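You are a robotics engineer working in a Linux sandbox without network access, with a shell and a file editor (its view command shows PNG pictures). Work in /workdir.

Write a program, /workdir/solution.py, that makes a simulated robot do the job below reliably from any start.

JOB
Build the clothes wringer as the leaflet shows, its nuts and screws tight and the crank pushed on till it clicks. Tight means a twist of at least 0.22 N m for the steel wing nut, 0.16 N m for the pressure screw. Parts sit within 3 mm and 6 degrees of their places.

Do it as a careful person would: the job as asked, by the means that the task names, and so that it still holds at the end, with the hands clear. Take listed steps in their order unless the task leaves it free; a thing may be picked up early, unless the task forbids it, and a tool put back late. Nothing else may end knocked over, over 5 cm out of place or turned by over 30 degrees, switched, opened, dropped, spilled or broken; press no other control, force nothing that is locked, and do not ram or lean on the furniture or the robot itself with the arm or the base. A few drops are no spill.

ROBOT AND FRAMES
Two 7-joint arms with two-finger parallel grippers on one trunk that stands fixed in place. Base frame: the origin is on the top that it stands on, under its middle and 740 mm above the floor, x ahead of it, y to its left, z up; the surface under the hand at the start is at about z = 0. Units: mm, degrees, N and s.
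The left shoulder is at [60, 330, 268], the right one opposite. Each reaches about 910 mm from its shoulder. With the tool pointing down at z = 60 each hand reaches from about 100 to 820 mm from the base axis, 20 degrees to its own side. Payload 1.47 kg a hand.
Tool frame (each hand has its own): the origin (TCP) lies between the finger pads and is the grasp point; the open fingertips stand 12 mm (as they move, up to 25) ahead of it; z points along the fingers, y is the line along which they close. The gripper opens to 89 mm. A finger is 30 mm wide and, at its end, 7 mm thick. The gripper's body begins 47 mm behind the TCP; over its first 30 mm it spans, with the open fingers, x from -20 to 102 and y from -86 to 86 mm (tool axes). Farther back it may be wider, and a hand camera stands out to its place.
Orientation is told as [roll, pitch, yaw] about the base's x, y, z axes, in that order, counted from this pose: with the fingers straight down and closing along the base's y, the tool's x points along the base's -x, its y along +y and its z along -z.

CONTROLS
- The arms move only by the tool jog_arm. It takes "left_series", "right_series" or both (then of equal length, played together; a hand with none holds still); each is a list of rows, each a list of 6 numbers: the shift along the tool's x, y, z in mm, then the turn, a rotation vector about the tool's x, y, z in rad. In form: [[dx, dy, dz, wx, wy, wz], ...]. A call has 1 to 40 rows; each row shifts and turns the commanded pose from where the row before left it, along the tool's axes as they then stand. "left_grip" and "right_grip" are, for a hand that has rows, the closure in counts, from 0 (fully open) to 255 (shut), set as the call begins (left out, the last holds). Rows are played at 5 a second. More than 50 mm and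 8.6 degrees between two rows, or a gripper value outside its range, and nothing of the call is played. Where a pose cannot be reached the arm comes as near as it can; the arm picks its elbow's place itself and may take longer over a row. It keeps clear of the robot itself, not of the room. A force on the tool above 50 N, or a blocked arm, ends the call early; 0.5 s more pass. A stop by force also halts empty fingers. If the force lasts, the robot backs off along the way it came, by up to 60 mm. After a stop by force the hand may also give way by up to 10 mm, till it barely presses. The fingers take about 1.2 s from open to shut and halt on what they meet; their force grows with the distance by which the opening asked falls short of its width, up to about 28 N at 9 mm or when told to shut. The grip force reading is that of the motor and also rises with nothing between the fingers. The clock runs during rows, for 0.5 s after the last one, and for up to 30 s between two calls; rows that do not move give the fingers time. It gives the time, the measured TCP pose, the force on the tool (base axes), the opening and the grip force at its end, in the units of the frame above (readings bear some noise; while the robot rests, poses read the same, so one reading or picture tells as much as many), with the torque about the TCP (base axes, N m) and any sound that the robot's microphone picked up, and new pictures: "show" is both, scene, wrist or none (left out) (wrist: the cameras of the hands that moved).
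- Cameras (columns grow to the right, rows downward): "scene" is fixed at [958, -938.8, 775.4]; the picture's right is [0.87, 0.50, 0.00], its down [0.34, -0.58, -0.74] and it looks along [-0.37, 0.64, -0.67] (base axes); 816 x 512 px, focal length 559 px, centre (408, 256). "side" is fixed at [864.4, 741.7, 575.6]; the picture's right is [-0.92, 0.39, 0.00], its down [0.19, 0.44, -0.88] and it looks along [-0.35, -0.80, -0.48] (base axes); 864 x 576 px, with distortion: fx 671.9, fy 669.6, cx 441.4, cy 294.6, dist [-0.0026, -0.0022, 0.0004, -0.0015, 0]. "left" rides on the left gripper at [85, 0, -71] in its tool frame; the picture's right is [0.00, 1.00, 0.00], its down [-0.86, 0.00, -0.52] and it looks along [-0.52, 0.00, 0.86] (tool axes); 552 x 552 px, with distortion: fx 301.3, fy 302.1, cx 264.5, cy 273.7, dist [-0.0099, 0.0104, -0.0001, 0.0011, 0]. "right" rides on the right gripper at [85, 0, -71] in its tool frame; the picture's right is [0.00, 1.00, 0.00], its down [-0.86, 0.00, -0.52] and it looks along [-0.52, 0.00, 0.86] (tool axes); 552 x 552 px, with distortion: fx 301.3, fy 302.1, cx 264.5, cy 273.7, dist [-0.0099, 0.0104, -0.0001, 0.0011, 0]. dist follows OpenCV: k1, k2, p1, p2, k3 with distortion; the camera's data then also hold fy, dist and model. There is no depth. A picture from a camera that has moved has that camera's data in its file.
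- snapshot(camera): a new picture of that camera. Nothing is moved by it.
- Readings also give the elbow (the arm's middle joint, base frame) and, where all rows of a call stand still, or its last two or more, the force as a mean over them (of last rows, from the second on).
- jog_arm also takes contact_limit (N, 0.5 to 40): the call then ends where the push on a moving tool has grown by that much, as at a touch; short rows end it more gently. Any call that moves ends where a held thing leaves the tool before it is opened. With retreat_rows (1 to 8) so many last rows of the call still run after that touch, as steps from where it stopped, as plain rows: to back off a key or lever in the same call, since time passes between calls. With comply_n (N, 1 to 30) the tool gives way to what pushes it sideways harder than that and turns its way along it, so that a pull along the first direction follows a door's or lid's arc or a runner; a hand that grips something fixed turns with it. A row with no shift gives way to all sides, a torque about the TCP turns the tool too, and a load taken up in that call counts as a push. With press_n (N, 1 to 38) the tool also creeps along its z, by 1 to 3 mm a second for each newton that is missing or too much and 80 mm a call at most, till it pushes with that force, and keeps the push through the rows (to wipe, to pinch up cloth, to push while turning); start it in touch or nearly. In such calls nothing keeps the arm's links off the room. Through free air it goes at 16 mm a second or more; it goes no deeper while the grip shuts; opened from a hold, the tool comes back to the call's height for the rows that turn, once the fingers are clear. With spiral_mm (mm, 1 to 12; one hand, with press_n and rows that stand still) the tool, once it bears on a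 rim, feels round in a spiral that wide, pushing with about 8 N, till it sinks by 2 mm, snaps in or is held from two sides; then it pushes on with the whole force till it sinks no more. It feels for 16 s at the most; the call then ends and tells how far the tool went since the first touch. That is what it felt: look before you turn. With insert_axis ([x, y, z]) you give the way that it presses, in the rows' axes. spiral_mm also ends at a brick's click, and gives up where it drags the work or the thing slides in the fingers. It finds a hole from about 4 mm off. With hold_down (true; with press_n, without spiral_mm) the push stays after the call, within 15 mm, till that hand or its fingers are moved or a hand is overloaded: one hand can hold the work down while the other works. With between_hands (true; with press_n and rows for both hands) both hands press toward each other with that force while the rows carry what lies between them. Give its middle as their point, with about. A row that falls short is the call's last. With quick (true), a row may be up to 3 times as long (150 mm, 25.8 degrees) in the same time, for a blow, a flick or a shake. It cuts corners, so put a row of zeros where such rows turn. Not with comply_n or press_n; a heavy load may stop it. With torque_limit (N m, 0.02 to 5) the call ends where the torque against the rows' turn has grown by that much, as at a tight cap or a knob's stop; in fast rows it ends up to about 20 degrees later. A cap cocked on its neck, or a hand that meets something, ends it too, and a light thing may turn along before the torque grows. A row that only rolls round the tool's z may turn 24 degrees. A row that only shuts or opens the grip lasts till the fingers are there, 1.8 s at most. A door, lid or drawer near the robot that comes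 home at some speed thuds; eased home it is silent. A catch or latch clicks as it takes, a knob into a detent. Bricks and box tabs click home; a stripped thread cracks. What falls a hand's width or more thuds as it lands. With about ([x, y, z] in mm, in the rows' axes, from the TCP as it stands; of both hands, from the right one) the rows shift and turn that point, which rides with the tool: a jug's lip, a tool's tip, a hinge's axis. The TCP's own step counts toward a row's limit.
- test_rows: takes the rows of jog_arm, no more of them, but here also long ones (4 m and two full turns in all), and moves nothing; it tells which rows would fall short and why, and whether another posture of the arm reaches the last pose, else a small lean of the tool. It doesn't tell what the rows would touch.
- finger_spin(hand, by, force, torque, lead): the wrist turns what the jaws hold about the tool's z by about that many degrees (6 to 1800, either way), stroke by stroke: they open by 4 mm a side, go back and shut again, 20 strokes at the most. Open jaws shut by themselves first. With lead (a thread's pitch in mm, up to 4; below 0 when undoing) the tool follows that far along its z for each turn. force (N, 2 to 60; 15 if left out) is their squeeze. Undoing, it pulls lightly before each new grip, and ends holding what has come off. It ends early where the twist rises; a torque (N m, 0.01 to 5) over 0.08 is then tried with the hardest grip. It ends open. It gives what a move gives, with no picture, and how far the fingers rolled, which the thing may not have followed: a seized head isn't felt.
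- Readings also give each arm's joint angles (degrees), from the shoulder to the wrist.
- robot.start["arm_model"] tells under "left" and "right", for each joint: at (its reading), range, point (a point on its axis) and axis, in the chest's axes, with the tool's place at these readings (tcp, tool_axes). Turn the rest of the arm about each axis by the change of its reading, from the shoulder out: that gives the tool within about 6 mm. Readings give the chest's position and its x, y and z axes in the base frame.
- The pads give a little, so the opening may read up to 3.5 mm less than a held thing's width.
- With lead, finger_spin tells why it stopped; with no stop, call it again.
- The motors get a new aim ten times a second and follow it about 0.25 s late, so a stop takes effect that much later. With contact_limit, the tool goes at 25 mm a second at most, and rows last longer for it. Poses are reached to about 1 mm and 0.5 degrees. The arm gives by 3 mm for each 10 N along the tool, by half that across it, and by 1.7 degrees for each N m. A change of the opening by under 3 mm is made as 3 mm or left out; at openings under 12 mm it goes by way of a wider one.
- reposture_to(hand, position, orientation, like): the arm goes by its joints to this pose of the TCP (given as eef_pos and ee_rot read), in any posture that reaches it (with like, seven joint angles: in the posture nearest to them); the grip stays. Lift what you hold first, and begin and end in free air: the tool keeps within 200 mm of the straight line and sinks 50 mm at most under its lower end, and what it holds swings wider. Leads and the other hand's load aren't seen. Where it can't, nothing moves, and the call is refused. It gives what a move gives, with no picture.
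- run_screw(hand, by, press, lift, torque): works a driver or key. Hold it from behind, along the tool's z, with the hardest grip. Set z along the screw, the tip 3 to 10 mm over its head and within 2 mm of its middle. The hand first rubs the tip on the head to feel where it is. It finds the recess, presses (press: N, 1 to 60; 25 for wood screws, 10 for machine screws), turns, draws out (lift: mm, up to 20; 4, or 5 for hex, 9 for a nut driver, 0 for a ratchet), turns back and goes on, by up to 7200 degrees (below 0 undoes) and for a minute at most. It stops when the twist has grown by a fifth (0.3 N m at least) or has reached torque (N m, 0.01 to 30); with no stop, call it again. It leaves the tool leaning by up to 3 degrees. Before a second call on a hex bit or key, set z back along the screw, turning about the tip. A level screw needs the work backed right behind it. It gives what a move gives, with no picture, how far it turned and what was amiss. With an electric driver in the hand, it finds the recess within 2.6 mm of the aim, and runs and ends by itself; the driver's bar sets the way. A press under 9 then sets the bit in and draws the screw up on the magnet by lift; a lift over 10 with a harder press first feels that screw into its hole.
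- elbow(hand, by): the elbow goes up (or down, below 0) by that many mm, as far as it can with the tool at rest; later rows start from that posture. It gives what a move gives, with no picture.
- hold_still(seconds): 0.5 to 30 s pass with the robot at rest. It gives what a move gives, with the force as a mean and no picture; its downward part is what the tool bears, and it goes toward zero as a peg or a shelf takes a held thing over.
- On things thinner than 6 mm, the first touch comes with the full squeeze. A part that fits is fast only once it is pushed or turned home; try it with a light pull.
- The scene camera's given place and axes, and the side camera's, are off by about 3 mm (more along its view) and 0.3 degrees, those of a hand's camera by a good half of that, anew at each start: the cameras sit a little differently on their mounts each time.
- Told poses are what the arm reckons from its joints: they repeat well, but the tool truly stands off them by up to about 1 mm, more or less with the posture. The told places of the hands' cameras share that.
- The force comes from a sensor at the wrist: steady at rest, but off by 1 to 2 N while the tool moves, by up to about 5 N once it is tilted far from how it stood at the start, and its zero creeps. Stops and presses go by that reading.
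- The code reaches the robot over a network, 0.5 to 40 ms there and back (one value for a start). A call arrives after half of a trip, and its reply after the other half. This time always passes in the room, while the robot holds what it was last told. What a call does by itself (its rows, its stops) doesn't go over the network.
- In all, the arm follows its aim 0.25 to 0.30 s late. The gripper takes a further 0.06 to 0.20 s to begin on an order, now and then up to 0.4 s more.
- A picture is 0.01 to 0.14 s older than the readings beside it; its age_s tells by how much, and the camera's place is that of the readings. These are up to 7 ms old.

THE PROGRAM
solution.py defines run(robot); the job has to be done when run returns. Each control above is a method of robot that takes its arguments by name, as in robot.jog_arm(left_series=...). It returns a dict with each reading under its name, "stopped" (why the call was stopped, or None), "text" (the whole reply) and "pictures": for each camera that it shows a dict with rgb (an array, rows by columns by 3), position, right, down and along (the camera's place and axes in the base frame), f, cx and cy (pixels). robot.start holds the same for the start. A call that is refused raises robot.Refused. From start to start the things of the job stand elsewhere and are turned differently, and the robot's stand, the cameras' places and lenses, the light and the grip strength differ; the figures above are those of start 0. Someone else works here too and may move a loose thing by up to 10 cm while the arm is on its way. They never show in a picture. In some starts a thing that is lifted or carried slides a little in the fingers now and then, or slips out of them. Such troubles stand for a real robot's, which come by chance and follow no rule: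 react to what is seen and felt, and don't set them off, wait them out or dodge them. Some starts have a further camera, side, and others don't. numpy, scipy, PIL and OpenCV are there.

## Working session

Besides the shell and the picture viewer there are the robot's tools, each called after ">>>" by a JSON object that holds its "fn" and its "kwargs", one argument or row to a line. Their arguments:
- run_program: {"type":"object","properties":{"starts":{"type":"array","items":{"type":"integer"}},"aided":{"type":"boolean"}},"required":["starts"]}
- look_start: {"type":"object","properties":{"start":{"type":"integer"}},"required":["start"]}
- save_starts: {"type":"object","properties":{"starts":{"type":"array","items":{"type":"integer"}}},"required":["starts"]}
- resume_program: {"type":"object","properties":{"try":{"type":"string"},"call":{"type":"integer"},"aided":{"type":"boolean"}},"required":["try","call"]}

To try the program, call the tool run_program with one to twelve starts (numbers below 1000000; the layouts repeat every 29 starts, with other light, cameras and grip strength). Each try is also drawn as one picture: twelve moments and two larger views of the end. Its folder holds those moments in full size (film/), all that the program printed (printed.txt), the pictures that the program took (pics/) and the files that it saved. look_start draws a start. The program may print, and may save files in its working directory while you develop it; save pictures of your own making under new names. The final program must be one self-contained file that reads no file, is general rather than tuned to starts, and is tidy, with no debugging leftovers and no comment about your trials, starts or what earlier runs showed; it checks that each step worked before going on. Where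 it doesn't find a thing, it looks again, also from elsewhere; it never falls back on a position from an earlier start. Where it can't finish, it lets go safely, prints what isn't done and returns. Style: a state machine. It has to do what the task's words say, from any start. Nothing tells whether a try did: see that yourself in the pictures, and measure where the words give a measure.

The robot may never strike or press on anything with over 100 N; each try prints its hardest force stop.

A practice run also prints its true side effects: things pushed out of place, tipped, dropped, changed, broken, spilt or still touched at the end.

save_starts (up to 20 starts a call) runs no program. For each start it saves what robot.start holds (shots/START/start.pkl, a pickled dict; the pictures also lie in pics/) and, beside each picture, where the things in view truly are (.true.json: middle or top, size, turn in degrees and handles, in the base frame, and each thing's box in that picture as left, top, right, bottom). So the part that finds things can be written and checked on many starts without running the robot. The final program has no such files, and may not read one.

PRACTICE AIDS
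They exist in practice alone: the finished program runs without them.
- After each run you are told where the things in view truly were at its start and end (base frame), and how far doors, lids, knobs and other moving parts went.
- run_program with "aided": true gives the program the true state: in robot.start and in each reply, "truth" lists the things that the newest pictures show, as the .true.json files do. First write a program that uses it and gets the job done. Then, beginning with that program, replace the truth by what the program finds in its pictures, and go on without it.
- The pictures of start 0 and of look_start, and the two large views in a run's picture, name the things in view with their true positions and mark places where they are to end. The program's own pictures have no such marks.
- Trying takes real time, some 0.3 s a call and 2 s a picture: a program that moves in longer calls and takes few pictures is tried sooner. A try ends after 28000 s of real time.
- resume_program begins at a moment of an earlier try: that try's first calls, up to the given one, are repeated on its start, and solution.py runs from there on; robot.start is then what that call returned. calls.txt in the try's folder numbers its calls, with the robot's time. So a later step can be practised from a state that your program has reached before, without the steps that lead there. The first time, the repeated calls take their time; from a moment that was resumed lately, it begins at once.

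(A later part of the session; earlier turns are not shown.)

View /workdir/pics/m.png

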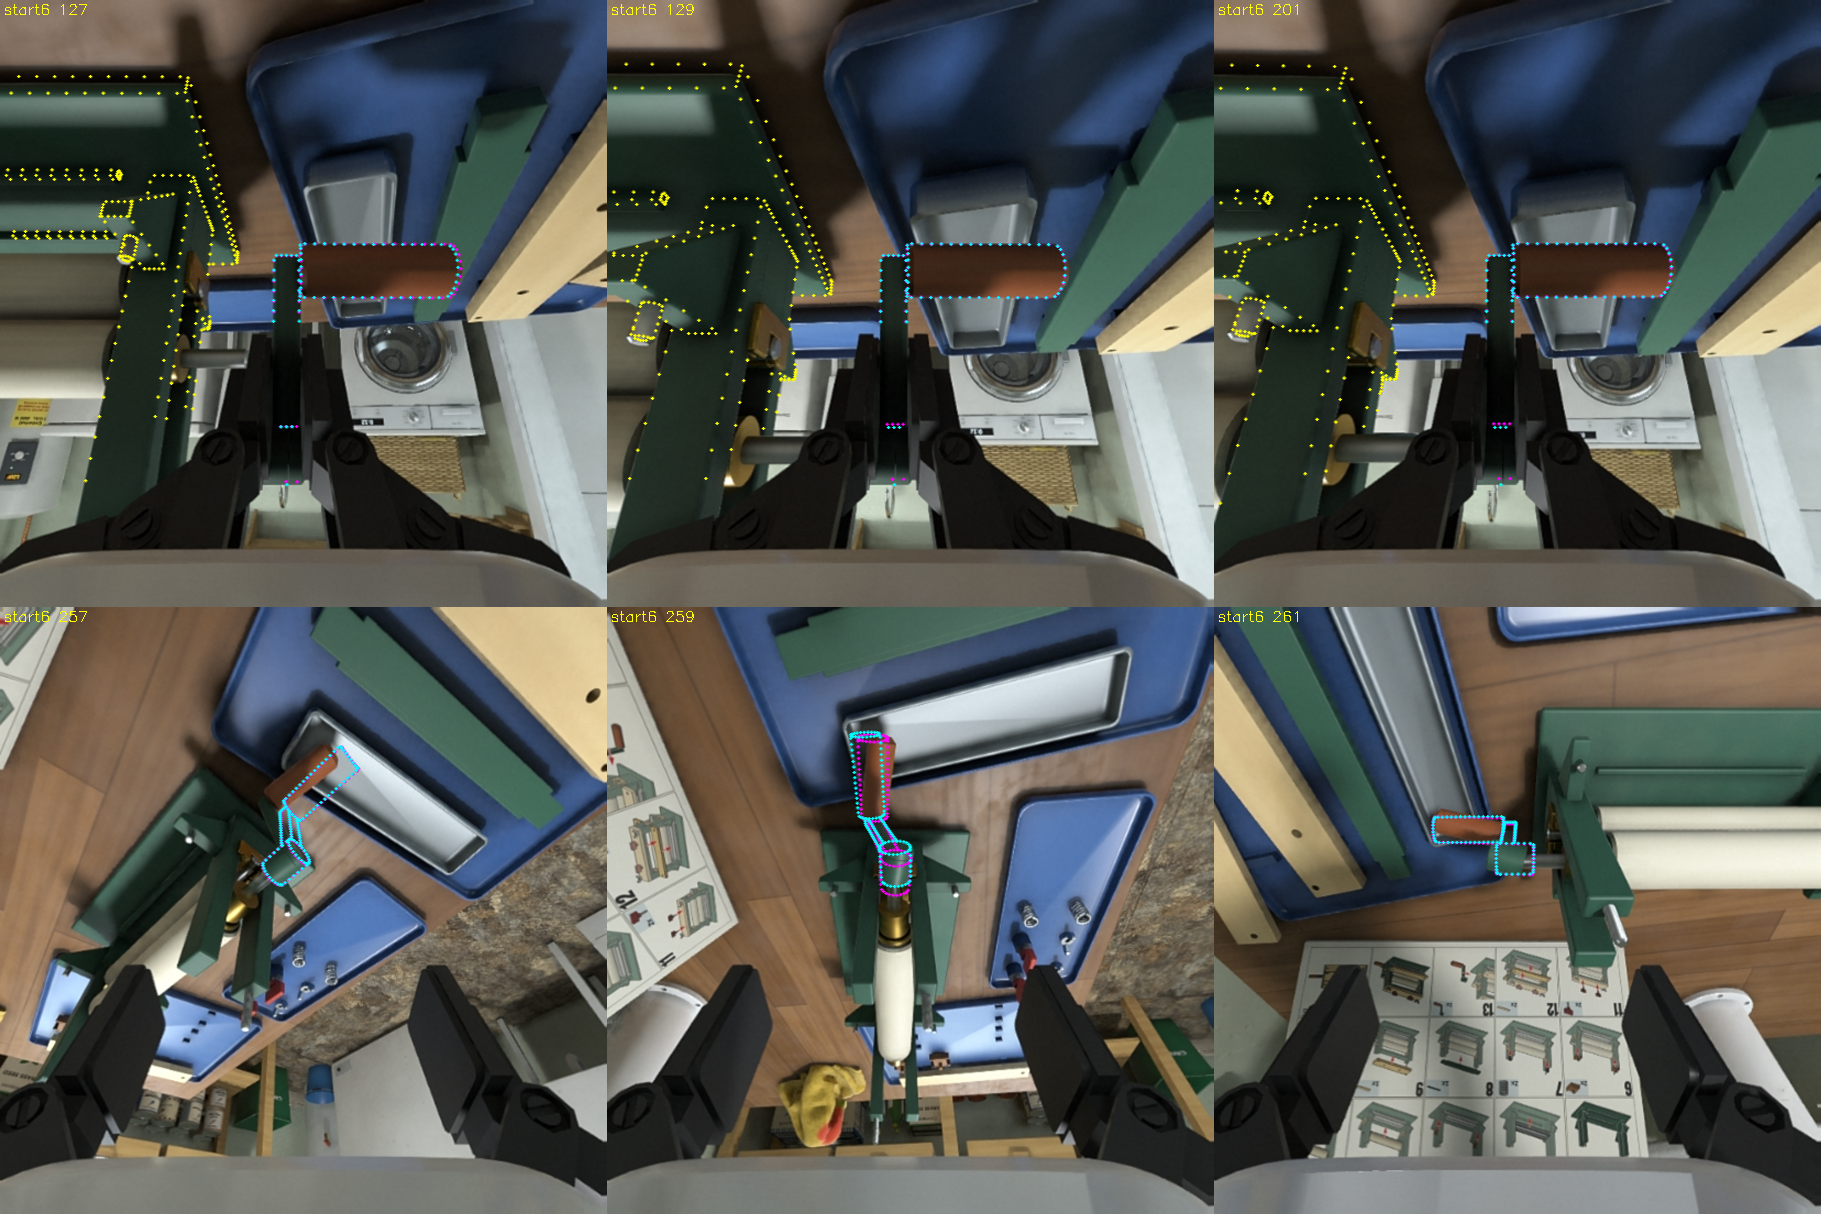

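```bash
cd /workdir/dev; wc -l p*.py; cat p65_way.py
```

```text
   74 p10_geom.py
  146 p20_shape.py
  144 p30_parts.py
  266 p40_vision.py
  223 p50_arm.py
  437 p60_plan.py
  181 p65_way.py
  476 p70_job.py
 1947 total
# ---------------------------------------------------------------- putting a part in by feel

class Hunt:
    """Narrows down where an opening lies from the places at which a part has caught on its rim."""

    def __init__(self, step):
        self.play, self.ends = np.array(step.play), SIDES if step.long else (0,)
        self.guesses = np.random.default_rng(0).normal(size=(900, 3)) * (1.2, 1.0, 0.8 * step.long)
        self.weights, self.tries = np.ones(len(self.guesses)), 0

    def passes(self, offsets, end):
        x, y, swing = np.moveaxis(self.guesses[:, None] - offsets, -1, 0)
        return 1 / (1 + ((x / self.play[0]) ** 2 + ((y + end * swing) / self.play[1]) ** 2) ** 3)

    def caught(self, offset, lever, slope):
        """Takes in a touch at this offset, felt `lever` mm along the part; a bevel pushes toward the opening."""
        for end in self.ends:
            passing = self.passes(offset[None], end)[:, 0]
            self.weights *= 0.3 + passing if end * lever < -70 else 1.05 - passing
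        x, y, swing = (self.guesses - offset).T
        self.weights *= 1 + 0.7 * np.tanh(2.5 * unit(np.c_[x, y + swing * np.clip(lever / POST, -1, 1)]) @ slope)
        self.tries += 1

    def best(self):
        tries = self.guesses[:300]
        return tries[np.argmax(self.weights @ np.prod([self.passes(tries, end) for end in self.ends], 0))]


class Way:
    """The line along which a held part goes to its goal.

    An offset from the line is two shifts and a swing, the latter in mm at the posts. The part is to keep
    to the `wanted` offset; as the joints lag a little, another one has to be `asked` for.
    """

    GIVE = np.array([0.25, 0.25, 4.5])
    NOISE = np.array([0.7, 0.7, 0.06])

    def __init__(self, arm, step, frame, goal):
        self.arm, self.step = arm, step
        self.line, self.hold = frame @ goal @ step.axes(goal), arm.load[1] @ step.axes(goal)
        self.wanted, self.asked, self.spin = np.zeros(3), np.zeros(3), 0.0
        self.free, self.hunt, self.lowest = arm.wrench, Hunt(step), np.inf
        self.feel()

    def tool(self, height):
        x, y, swing = self.asked
        return self.line @ flat(x, y, height, np.degrees(swing / POST) - self.spin) @ inverse(self.hold)

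    def part(self, tool):
        return inverse(self.line) @ tool @ self.hold

    @property
    def told(self):
        return self.part(self.arm.aim)[2, 3]

    def feel(self):
        """Takes the part's height and offset, and the load on it, from the latest readings."""
        where = self.part(self.arm.pose)
        self.height, self.lowest = where[2, 3], min(self.lowest, where[2, 3])
        self.offset = np.r_[where[:2, 3], np.radians(yaw_of(where)) * POST * self.step.long]
        self.force, self.torque = (self.arm.wrench - self.free).reshape(2, 3) @ self.line[:3, :3]
        self.aside = np.r_[self.force[:2], self.torque[2] * self.step.long]

    def trim(self):
        """Gives way to guides that push the part aside, and elsewhere makes up for the lag."""
        give = self.GIVE * np.sign(self.aside) * np.maximum(np.abs(self.aside) - self.NOISE, 0)
        self.wanted = np.where(give == 0, self.wanted, (self.wanted + self.offset + give) / 2)
        self.asked = self.asked + np.clip(np.where(give == 0, self.wanted - self.offset, give), -1.5, 1.5)

    def play(self, poses, opening=None, rest=2, **limit):
        """Tells whether the limit was met."""
        stopped = self.arm.play(poses, opening, rest, **limit)
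        if stopped and 'asked' not in stopped:
            raise Setback(stopped)
        self.feel()
        return bool(stopped)

    def go(self, *heights, **limit):
        return self.play([self.tool(height) for height in heights], **limit)

    def line_up(self, height):
        for above in (2.4, 1.2, 0):
            self.go(height + above)
            self.trim()

    def near_rim(self, height):
        return any(-3.5 < height - rim < 5 for rim in (*self.step.rims, 0))

    def stretch(self, floor):
        """The next heights on the way down, close together about a rim, and the force that is to stop them."""
        heights, slow = [self.told], self.near_rim(self.told)
        while heights[-1] > floor and self.near_rim(heights[-1]) == slow:
            heights.append(max(floor, heights[-1] - (1.0 if slow or self.near_rim(heights[-1] - 3.5) else 4.5)))
        return heights[1:], 3 if slow else 6

    def bears(self):
        """Pushes on a little at a time; tells whether the part stays where it is or only rubs in its guides."""
        start = self.lowest
        stops = start < self.step.lands or any(abs(start - rim) < 3.5 for rim in self.step.rims)
        for push in np.arange(1, 5 if stops else 8) * 1.1:
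            self.go(min(start - push, self.told))
            if self.height < start - 1:
                return False
            rubbing = 0.8 * np.linalg.norm(self.aside * (1, 1, 1000 / POST))
            if self.force[2] > np.clip(rubbing, 2.5 if stops else 7, 7):
                break
            self.trim()
        return True

    def descend(self, floor):
        """Goes down till the part bears on something or has come to the floor; tells whether it bears."""
        self.lowest = self.height
        while self.told > floor + 0.1:
            heights, limit = self.stretch(floor)
            touched = self.go(*heights, contact_limit=limit) or self.force[2] > 1.5
            if self.height < floor + 1:
                break
            if touched and self.bears():
                return True
            self.trim()
        return False

    def step_aside(self):
        """Lifts the part off what it has caught on, and chooses the next place to try."""
        lever = inverse(self.hold)[0, 3] - 1000 * self.torque[1] / max(self.force[2], 1)
        self.hunt.caught(self.offset, lever, self.force[:2] / max(self.force[2], 3))
        self.go(self.height + 2, self.height + 4.5)
        best = self.hunt.best()
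        self.wanted, self.asked = best, self.asked + best - self.wanted

    def turn(self, by, height, pace, opening=None, **options):
        """Goes to a height and turns the part clockwise about its axis; tells whether a limit was met."""
        poses, count = [self.arm.aim] * (opening is not None) + [self.tool(height)], int(np.ceil(abs(by) / pace))
        for _ in range(count):
            self.spin += by / count
            poses.append(self.tool(height))
        try:
            return self.play(poses, opening, **options)
        finally:
            self.spin -= wrap(yaw_of(self.part(self.arm.aim)) + self.spin)

    def holds_fast(self):
        """Tries with a light pull whether a thread has taken."""
        height = self.height
        self.go(height + 1.6, height + 3.2)
        fast = self.height < height + 1.4
        self.go(height if fast else height + 3.2)
        return fast


class Vice:
    """Both hands, pushing toward each other along the wringer."""

    OUTWARD = np.outer(SIDES, X)
    GIVE = np.array([0.45, 0.2, 0.2])

    def __init__(self, arms, frame):
        self.arms, self.axes, self.clicked = arms, frame[:3, :3], False
        self.free = self.forces = np.zeros((2, 3))
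        self.shift(0 * self.OUTWARD)
        self.free = self.forces

    @property
    def push(self):
        return self.forces[0, 0]

    def shift(self, shifts):
        """Shifts both hands at once, in the frame's axes; then feels and listens."""
        rows = {f'{arm.side}_series': [[*(self.axes @ shift @ arm.aim[:3, :3]).tolist(), 0, 0, 0]] + [[0] * 6] * 2
                for arm, shift in zip(self.arms, shifts)}
        reply = self.arms[0].call('jog_arm', **rows)
        for arm, shift in zip(self.arms, shifts):
            arm.aim = arm.pose if reply['stopped'] else shifted(arm.aim, self.axes @ shift)
        self.forces = np.array([arm.wrench[:3] @ self.axes for arm in self.arms]) - self.free
        self.clicked |= bool(re.search('heard:.*(snap|click)', reply['text']))

    def add(self, force):
        """Changes the push by about so much, and keeps it straight."""
        excess = self.forces - self.OUTWARD * np.clip(self.push + force, 0, 47)
        self.shift(np.clip(excess * self.GIVE, -4, 4))
```

```bash
cd /workdir/dev; cat p70_job.py
```

```text
# ---------------------------------------------------------------- the job

PATIENCE = 11


class Job:
    """The state machine. Each state is a method that returns the next state."""

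    def __init__(self, robot):
        self.robot, readings = robot, dict(robot.start)
        self.left, self.right = self.arms = [Arm(robot, side, readings) for side in ('left', 'right')]
        self.bench, self.frame_known, self.todo = None, False, list(STEPS)
        self.step = self.thing = self.plan = self.site = self.way = self.last_seen = None
        self.ways_out, self.setbacks, self.searches, self.carries = [], 0, 0, 0
        self.placed = self.clicked = self.righted = False

    @property
    def arm(self):
        return self.plan.arm

    def run(self):
        state = self.wake
        while state:
            try:
                state = state()
            except (Setback, self.robot.Refused) as trouble:
                print(f'Setback: {trouble}')
                self.setbacks += 1
                state = self.recover if self.setbacks < PATIENCE + 3 else self.finish if state != self.finish else None
        if self.todo:
            print('Not done:', ', '.join(step.name for step in self.todo))

    # ---- getting about

    def home(self, arm):
        return upright((400, -600, 380), 150) if arm is self.right else upright((600, 330, 380), 180)

    def park(self, arm):
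        if gap(arm.pose, self.home(arm))[0] > 20:
            arm.travel(self.home(arm), self.bench.ceiling)

    def go(self, arm, goal, opening=None):
        """Takes a hand to a pose, with the other arm out of its way."""
        self.park(self.right if arm is self.left else self.left)
        arm.travel(goal, self.bench.ceiling, opening)

    def look_at(self, spot, distance, choice=0, thing=None):
        """A picture of a spot by the handiest arm: from above, or aslant from where most of a built-in thing shows.

        Further choices look from other sides.
        """
        options = []
        for arm, yaw in itertools.product(self.arms, range(0, 360, 45 if thing else 90)):
            tool = upright((0, 0, 0), yaw_of(self.bench.frame) + yaw, -10 if thing else 14)
            tool = shifted(tool, spot - apply(tool @ CAMERA, (0, -0.15 * distance, distance)))
            skin = apply(tool, hand_shape(89).skin)
            tool = shifted(tool, Z * max(0.0, np.max(self.bench.ceiling(skin) - skin[:, 2])))
            if arm.chain.solve(tool) is not None:
                hidden = self.bench.hidden(thing, (tool @ CAMERA)[:3, 3]) if thing else 0
                options.append((strain(arm, tool) + gap(arm.pose, tool)[0] / 600 + 8 * hidden, arm, tool))
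        if not options:
            raise Setback('no hand can look there')
        _, arm, tool = sorted(options, key=lambda option: option[0])[choice % len(options)]
        self.go(arm, tool, 89)
        return arm.look()

    # ---- looking round

    def wake(self):
        for arm in (self.right, self.left):
            arm.move(shifted(arm.aim, Z * (390 - arm.aim[2, 3])), pace=45)
        self.left.unwind(self.home(self.left))
        self.right.unwind(upright((480, -150, 350), 180, 6))
        return self.find_frame

    def find_frame(self):
        sort = KINDS['frame']
        if self.bench:
            self.park(self.left)
        for x, y in ((480, -150), (520, -40), (440, -280)):
            self.right.travel(upright((x, y, 350), 180, 6), lambda points: 280.0, 89)
            view = self.right.look()
            guesses = sweep(view, FRAME, np.eye(4), (470, y), 230, sort.period, 4)
            where, likely = max((track(view, FRAME, guess, sort.doubt) for _, guess in guesses), key=lambda found: found[1])
            if likely > 0.55 * sort.usual:
                self.bench = self.bench or Bench()
                self.bench.set_frame(where if where[1, 0] > 0 else where @ flat(0, 0, 0, 180))
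                return self.survey
        raise Setback('the frame is not to be seen')

    def tray_spot(self, side):
        return self.bench.frame[:3, 3] + ((60, side * 330, 0) if side else (165, 0, 0))

    def survey(self):
        """Each hand measures the frame from three sides, which also settles its camera, and looks over its trays."""
        bench, sightings = self.bench, []
        x, y, _ = bench.frame[:3, 3]
        for arm, side, trays in ((self.left, 1, (1,)), (self.right, -1, (0, -1))):
            views = []
            for yaw in (180 + side * 90, 180, 180 - side * 150):
                self.go(arm, upright((x, y + side * 85, 295), yaw, 10), 89)
                views.append(arm.look())
            arm.mount, frame = calibrate(views, bench.frame, bench.built())
            if arm is self.left:
                bench.set_frame(frame)
            else:
                arm.rebase(flat(*bench.frame[:3, 3], yaw_of(bench.frame)) @ inverse(flat(*frame[:3, 3], yaw_of(frame))))
            for tray in trays if bench.missing() else ():
                spot = self.tray_spot(tray)
                self.go(arm, upright(spot + (-15, 0, 260 if tray else 240), 180, 14))
                view = arm.look()
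                bench.add_tray(view, tray, spot[:2])
                sightings += bench.sightings(view, bench.missing(), spot[:2], 220)
        bench.take_in(sightings)
        self.frame_known = True
        return self.choose

    def search(self):
        """Looks for a part where it was seen last, then over the trays and the frame, each time from another side."""
        spots = [self.tray_spot(side) for side in (0, -1, 1)] + [self.bench.frame[:3, 3] - (110, 0, 0)]
        if self.last_seen is not None:
            spots.insert(0, self.last_seen * (1, 1, 0))
        turn, index = divmod(self.searches, len(spots))
        if turn == 2:
            print(f'No {self.step.kind} is to be found that can be taken.')
            return self.finish
        self.searches += 1
        view = self.look_at(spots[index], 330 if self.step.long else 260, turn)
        self.bench.review(view)
        self.bench.take_in(self.bench.sightings(view, self.bench.missing(), spots[index][:2], 190))
        return self.choose

    # ---- taking a part

    def choose(self):
        self.thing, self.plan, self.way, self.placed = None, None, None, False
        if not self.todo or self.setbacks >= PATIENCE:
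            return self.finish
        if not self.frame_known:
            return self.find_frame
        self.step = self.todo[0]
        loose = sorted(self.bench.loose(self.step.kind), key=lambda thing: -thing.pose[1, 3])
        # Mostly only the right arm reaches the far board's place, so the board on the left goes first.
        for things in (loose[:1], loose[1:]) if self.step.kind == 'board' else (loose,):
            found = make_plan(self.bench, self.arms, things, self.step)
            if found:
                self.thing, self.plan = found
                return self.approach
            found = make_detour(self.bench, self.arms, things, self.step)
            if found:
                self.step, self.thing, self.plan = found
                return self.approach
        for thing in loose:
            self.forget(thing)
        return self.search

    def forget(self, thing):
        """Gives up a part as it was known. If a single picture was all that spoke for it, it is doubted there."""
        self.bench.things.remove(thing)
        if len(thing.views) == 1:
            self.bench.doubted.append(thing)
            self.searches = max(self.searches - 1, 0)
        if len(thing.views) != 1 or self.last_seen is None:
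            self.last_seen, self.searches = thing.pose[:3, 3], 0

    def approach(self):
        """Comes down to the part in two stages and measures it at each."""
        arm, thing, plan = self.arm, self.thing, self.plan
        self.go(arm, hover(arm, thing.pose @ plan.grip.pose), plan.opening)
        likely = self.bench.measure(thing, arm.look())
        if likely < 0.55:
            raise Setback(f'the {thing.kind} is no longer where it was')
        if not self.bench.room_for(thing.pose @ plan.grip.pose, plan.opening, thing, 0.2):
            self.setbacks += 1
            return self.choose
        self.ways_out = [arm.aim]
        arm.move(thing.pose @ plan.grip.pose @ pose((0, 0, -28)), rest=1)
        near, least = arm.look(), max(0.45, (0.67 - 0.05 * self.setbacks) * likely * self.step.long)
        shown = likeness(near, thing.shape, thing.pose, self.bench.solids(thing)) is not None
        if shown and self.bench.measure(thing, near) < least:
            raise Setback(f'the {thing.kind} is no longer where it was')
        return self.take

    def take(self):
        arm, thing, grip = self.arm, self.thing, self.plan.grip
        tool = thing.pose @ grip.pose
        near = tool @ pose((0, 0, -20))
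        self.ways_out.append(arm.aim)
        self.bench.failed.append(tool)
        touched = arm.play(arm.way_to(near, 5) + arm.way_to(tool, 3.5, start=near), contact_limit=5)
        miss = (inverse(arm.pose) @ tool)[:3, 3] * (1, 0, 1)
        if touched and np.linalg.norm(miss) > 2.5:
            raise Setback(f'the fingers met something beside the {thing.kind}')
        arm.grip(grip.width - 11 if grip.width > 24 else 0)
        if not arm.holds(grip.width):
            raise Setback(f'the fingers shut to {arm.opening:.1f} mm on the {thing.kind}')
        self.bench.failed.pop()
        arm.load, thing.views, self.ways_out, self.carries = (thing.shape, pose(miss) @ inverse(grip.pose)), (), [], 0
        arm.move(shifted(arm.aim, Z * 32), pace=8, contact_limit=18)
        return self.carry

    # ---- putting it in

    def over(self, height):
        """The tool's pose that has the held part at a height on its way in."""
        return self.site @ self.step.before(self.plan.goal, height) @ inverse(self.arm.load[1])

    def gauge(self, view):
        """Where a picture shows the held part; a large one may also have swung in the fingers."""
        (shape, held), into = self.arm.load, np.kron(np.eye(2), self.plan.grip.pose[:3, :3] ** 2)

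        def fit(doubt):
            return track(view, shape, view.tool @ held, np.sqrt(into @ doubt ** 2), self.bench.wringer())

        where, likely = fit(spread(0.7, 0.4, 1.3, 0.3, 0.6, 0.2))
        if self.step.long or self.step.kind == 'crank':
            swung, swung_likely = fit(spread(2, 0.5, 4, 2, 5, 0.3))
            if swung_likely > max(likely + 0.1, 0.6 * KINDS[self.step.kind].usual):
                return swung
        return where

    def compare(self):
        """Measures the held part, and what it goes into, in one picture."""
        arm, view = self.arm, self.arm.look()
        held = (self.thing.shape, self.gauge(view))
        arm.load = (held[0], inverse(view.tool) @ held[1])
        if self.step.lasting:
            others = [held] + self.bench.built()
            self.site = refine([view], FRAME, self.site, self.site, spread(1, 1, 0.4, 0.1, 0.1, 0.2), others)
            if (likeness(view, FRAME, self.site, others) or 1) < 0.4 * KINDS['frame'].usual:
                self.frame_known = False
                raise Setback('the frame is no longer where it was')
        if self.step.lasting and self.step.kind == 'screw':
            beam = self.site @ BEAM_SEAT
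            beam = refine([view], SHAPES['beam'], beam, beam, spread(1, 1, 0.4, 0.1, 0.1, 0.2), [held], (4, 3, 2, 1.5))
            self.site = beam @ inverse(BEAM_SEAT)

    def carry(self):
        arm, step = self.arm, self.step
        self.site, self.way = self.bench.frame, None
        self.carries += 1
        outside = step.standoff(self.over(step.rims[0] + 4))
        aside = step.long and step.lasting and not step.aslant
        self.go(arm, shifted(outside, X * 65 + Z * max(0.0, 285 - outside[2, 3])) if aside else outside)
        self.compare()
        if aside:
            self.go(arm, step.standoff(self.over(step.rims[0] + 4)))
        self.ways_out = [arm.aim]
        arm.move(self.over(step.rims[0] + 6), pace=5, rest=3, contact_limit=8)
        self.compare()
        self.way = Way(arm, step, self.site, self.plan.goal)
        self.way.line_up(step.rims[0] + 2)
        return self.insert

    def insert(self):
        step, way, release = self.step, self.way, self.plan.release
        bears = way.descend(release or (0 if step.aslant else -5))
        if bears and way.height > release + step.lands:
            return self.try_beside
        return self.thread if step.twist else self.let_go

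    def try_beside(self):
        """The part has caught on something: unless it has slid in the fingers, it is tried a little aside."""
        way = self.way
        height = way.height
        way.step_aside()
        if way.hunt.tries > 7:
            raise Setback(f'the {self.step.name} does not go in')
        if way.hunt.tries % 3 == 2:
            view = self.arm.look()
            if np.any(np.greater(gap(self.gauge(view), view.tool @ self.arm.load[1]), (2.5, 2.5))):
                raise Setback(f'the {self.step.name} has slid in the fingers')
        way.line_up(height + 2)
        return self.insert

    def thread(self):
        """Gives a nut or screw its first turn under a light push, and tries with a light pull if it has taken."""
        way = self.way
        third = (self.arm.chain.winding(self.arm.aim) - 40) / 3
        for _ in range(3):
            way.turn(third, way.told - self.step.pitch / 3, 8)
            way.trim()
        if way.holds_fast():
            return self.tighten
        way.turn(-3 * third, way.told, 8)
        way.go(way.told - 3.2)
        return self.try_beside

    def tighten(self):
        """Turns the wings half round at a time, and in small steps once they begin to resist."""
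        arm, step, way, grip = self.arm, self.step, self.way, self.plan.grip
        height, snug = way.height, False
        arm.load, way.hold = None, inverse(grip.pose)
        for _ in range(70):
            if arm.chain.winding(arm.aim) < 45:
                way.turn(-180, height, 22.5, opening=46, rest=0)
                arm.grip(0)
                if arm.opening < grip.width / 2:
                    break
                height = max(height - step.pitch / 2, -1)
                way.feel()
                way.trim()
            if snug or way.turn(arm.chain.winding(arm.aim) - 40, height, 15, torque_limit=0.1):
                way.turn(2, height, 2)
            snug = way.torque[2] > 0.1
            if way.torque[2] > 1.5 * step.twist:
                return self.let_go
            way.trim()
        raise Setback(f'the {step.name} does not come tight')

    def grip_anew(self):
        """Feels for the wings of a nut or screw that was lost hold of on its thread."""
        arm, way, grip = self.arm, self.way, self.plan.grip
        self.way, way.hold = None, inverse(grip.pose)
        self.ways_out = [way.tool(45)]
        self.go(arm, way.tool(45), 30)
        arm.move(way.tool(np.clip(way.lowest, 0, 8)), pace=4, contact_limit=5)
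        arm.grip(0)
        if not arm.holds(grip.width):
            raise Setback(f'the {self.step.name} is not on its thread')
        arm.load, self.way = (self.thing.shape, way.hold), way
        way.feel()
        if way.holds_fast():
            return self.tighten
        raise Setback(f'the {self.step.name} is loose')

    def let_go(self):
        arm, thing = self.arm, self.thing
        thing.pose = arm.pose @ self.way.hold @ inverse(self.step.axes(self.plan.goal))
        arm.grip(parting_opening(self.plan.grip))
        arm.load, self.way, self.placed = None, None, self.step.lasting
        away = self.step.standoff(arm.aim)
        arm.move(away if self.step.aslant else shifted(away, Z * 20), pace=10, rest=1)
        self.ways_out = []
        if not self.step.lasting:
            thing.pose = self.site @ self.plan.goal
            return self.choose
        return self.check

    def prop(self, end, x, z, opening):
        """The pose in which the fingertips bear on the frame's end with their corners."""
        lean = rot(Y, end * 30) @ rot(Z, 90 + end * 90) @ DOWN
        return self.site @ pose((x, 0, z) - lean @ (-15.5, 0, fingertip(opening)), lean)

    def press_crank(self):
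        """The right hand backs the far post while the left one pushes the crank's hub home."""
        hub = (inverse(self.site) @ self.thing.pose)[0, 3] + 6.3
        self.go(self.right, self.prop(-1, -152, 104, 30), 30)
        self.left.travel(self.prop(1, hub + 12, 110, 0), self.bench.ceiling, 0)
        vice = Vice(self.arms, self.site)
        self.right.line(self.prop(-1, -126, 104, 30), pace=1.5, contact_limit=3)
        self.left.line(self.prop(1, 165, 110, 0), pace=1.5, contact_limit=3)
        vice.shift(0 * vice.OUTWARD)
        for _ in range(28):
            if not vice.clicked and vice.push < 44:
                vice.add(5)
        for _ in range(10):
            if vice.push > 5:
                vice.add(-9)
        for _ in range(2):
            vice.shift(10 * vice.OUTWARD)
        self.clicked |= vice.clicked
        self.park(self.right)
        return self.check

    def hang_crank(self):
        """Shuts the left hand loosely about the handle, so that the crank comes to hang straight down."""
        tool = self.site @ upright((205, 0, 34 + fingertip(24)), 180)
        self.go(self.left, shifted(tool, Z * 120), 76)
        touched = self.left.line(tool, pace=5, contact_limit=5)
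        for opening in () if touched else (23, 45):
            self.left.grip(opening)
        self.left.move(shifted(tool, Z * 120), pace=15)
        self.righted = not touched
        return self.check

    def seat(self):
        """Where the part should now be, in the frame's axes."""
        goal, left = self.plan.goal, inverse(self.site) @ self.thing.pose
        if self.thing.kind == 'board':
            return flat(0, np.sign(goal[1, 3]) * 53, 78, 0)
        if self.thing.kind == 'crank':
            return pose((162 if self.clicked else 171, 0, 110), rot(X, -90))
        return flat(*goal[:3, 3], yaw_of(left)) if self.step.twist else goal

    def inspect(self, seat):
        """Where the part is seen about its seat, and how clearly; if need be, it is looked at from three sides."""
        thing, sort, looks = self.thing, KINDS[self.thing.kind], []
        doubts = [np.where(sort.doubt < 1e-3, sort.doubt, doubt)
                  for doubt in (spread(1, 1, 1.5, 1.5, 1.5, 1), spread(2.5, 2.5, 10, 5, 4, 2))]
        if thing.kind == 'crank':
            doubts = [spread(2, 0.7, 0.7, 5, 1.5, 1.5), spread(5, 1, 1, 12, 3, 3)]
        thing.pose = seat
        for choice in range(3):
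            view = self.look_at(seat[:3, 3], 230, choice, thing)
            seated, astray = (track(view, thing.shape, seat, doubt, self.bench.wringer()) for doubt in doubts)
            if seated[1] > max(0.7 * sort.usual, astray[1] - 0.3 * sort.usual):
                return seated[0], seated[1] / sort.usual
            looks += [(seated[0], seated[1] / sort.usual), (astray[0], astray[1] / sort.usual - 0.3)]
        return max(looks, key=lambda look: look[1])

    def check(self):
        """Looks whether the part sits in its place. One that is seen beside it is taken, or pressed, again."""
        thing, seat = self.thing, self.seat()
        thing.pose, likely = self.inspect(self.site @ seat)
        if likely < 0.5:
            self.placed = False
            raise Setback(f'the {self.step.name} is not to be seen in its place')
        distance, angle = gap(thing.pose, self.site @ seat)
        if thing.kind == 'crank':
            mend = self.press_crank if not self.clicked else self.hang_crank if angle > 3 and not self.righted else None
        else:
            astray = (distance > 5 or angle > 12) and not self.step.twist and self.setbacks < PATIENCE - 3
            mend = self.choose if astray and make_plan(self.bench, self.arms, [thing], self.step) else None
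        if mend:
            self.setbacks += 1
            return mend if self.setbacks < PATIENCE else self.finish
        thing.seat = seat
        self.bench.set_frame(self.bench.frame)
        self.todo.pop(0)
        self.setbacks, self.searches, self.last_seen, self.bench.doubted, self.bench.failed = 0, 0, None, [], []
        return self.choose

    # ---- trouble, and the end

    def recover(self):
        """Backs out; then tries again with the part in hand, lays it back, or looks for it anew."""
        if not self.plan:
            return self.choose
        if self.placed:
            for arm in self.arms:
                arm.line(arm.aim @ pose((0, 0, -25)), pace=5, contact_limit=10)
            return self.check
        arm, step, way = self.arm, self.step, self.way
        arm.play([], rest=3)
        if arm.load and not arm.holds(self.plan.grip.width):
            self.thing.pose, arm.load = arm.pose @ arm.load[1], None
        if not arm.load:
            arm.grip(parting_opening(self.plan.grip) if way else self.plan.opening)
        elif way:
            way.feel()
            if step.twist and way.height < step.lands and way.holds_fast():
                return self.tighten
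            arm.line(way.tool(max(way.told, step.rims[0] + 6)), pace=3, contact_limit=10)
        while self.ways_out:
            arm.move(self.ways_out.pop(), pace=10)
        if not arm.load and way and step.twist:
            return self.grip_anew
        if not arm.load and way and step.lasting:
            self.way, self.placed = None, True
            return self.check
        if not arm.load:
            self.forget(self.thing)
            self.thing = self.plan = self.way = None
            return self.search
        if step.lasting and (not self.frame_known or self.carries >= 3 or self.setbacks >= PATIENCE):
            self.bench.failed.append(self.thing.pose @ self.plan.grip.pose)
            self.plan.goal, self.plan.release = inverse(self.bench.frame) @ self.thing.pose, 0.0
            self.step = laying_down(step, self.plan.goal)
        return self.carry

    def finish(self):
        """Sets down what is still held, and takes both hands clear."""
        for arm in self.arms:
            if arm.load:
                arm.line(shifted(arm.aim, -Z * arm.aim[2, 3]), pace=5, contact_limit=4)
                arm.grip(parting_opening(self.plan.grip))
                arm.load = None
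                arm.line(shifted(arm.aim, Z * 50), pace=10)
        for arm in self.arms if self.bench else ():
            self.park(arm)
        return None


def run(robot):
    Job(robot).run()
```

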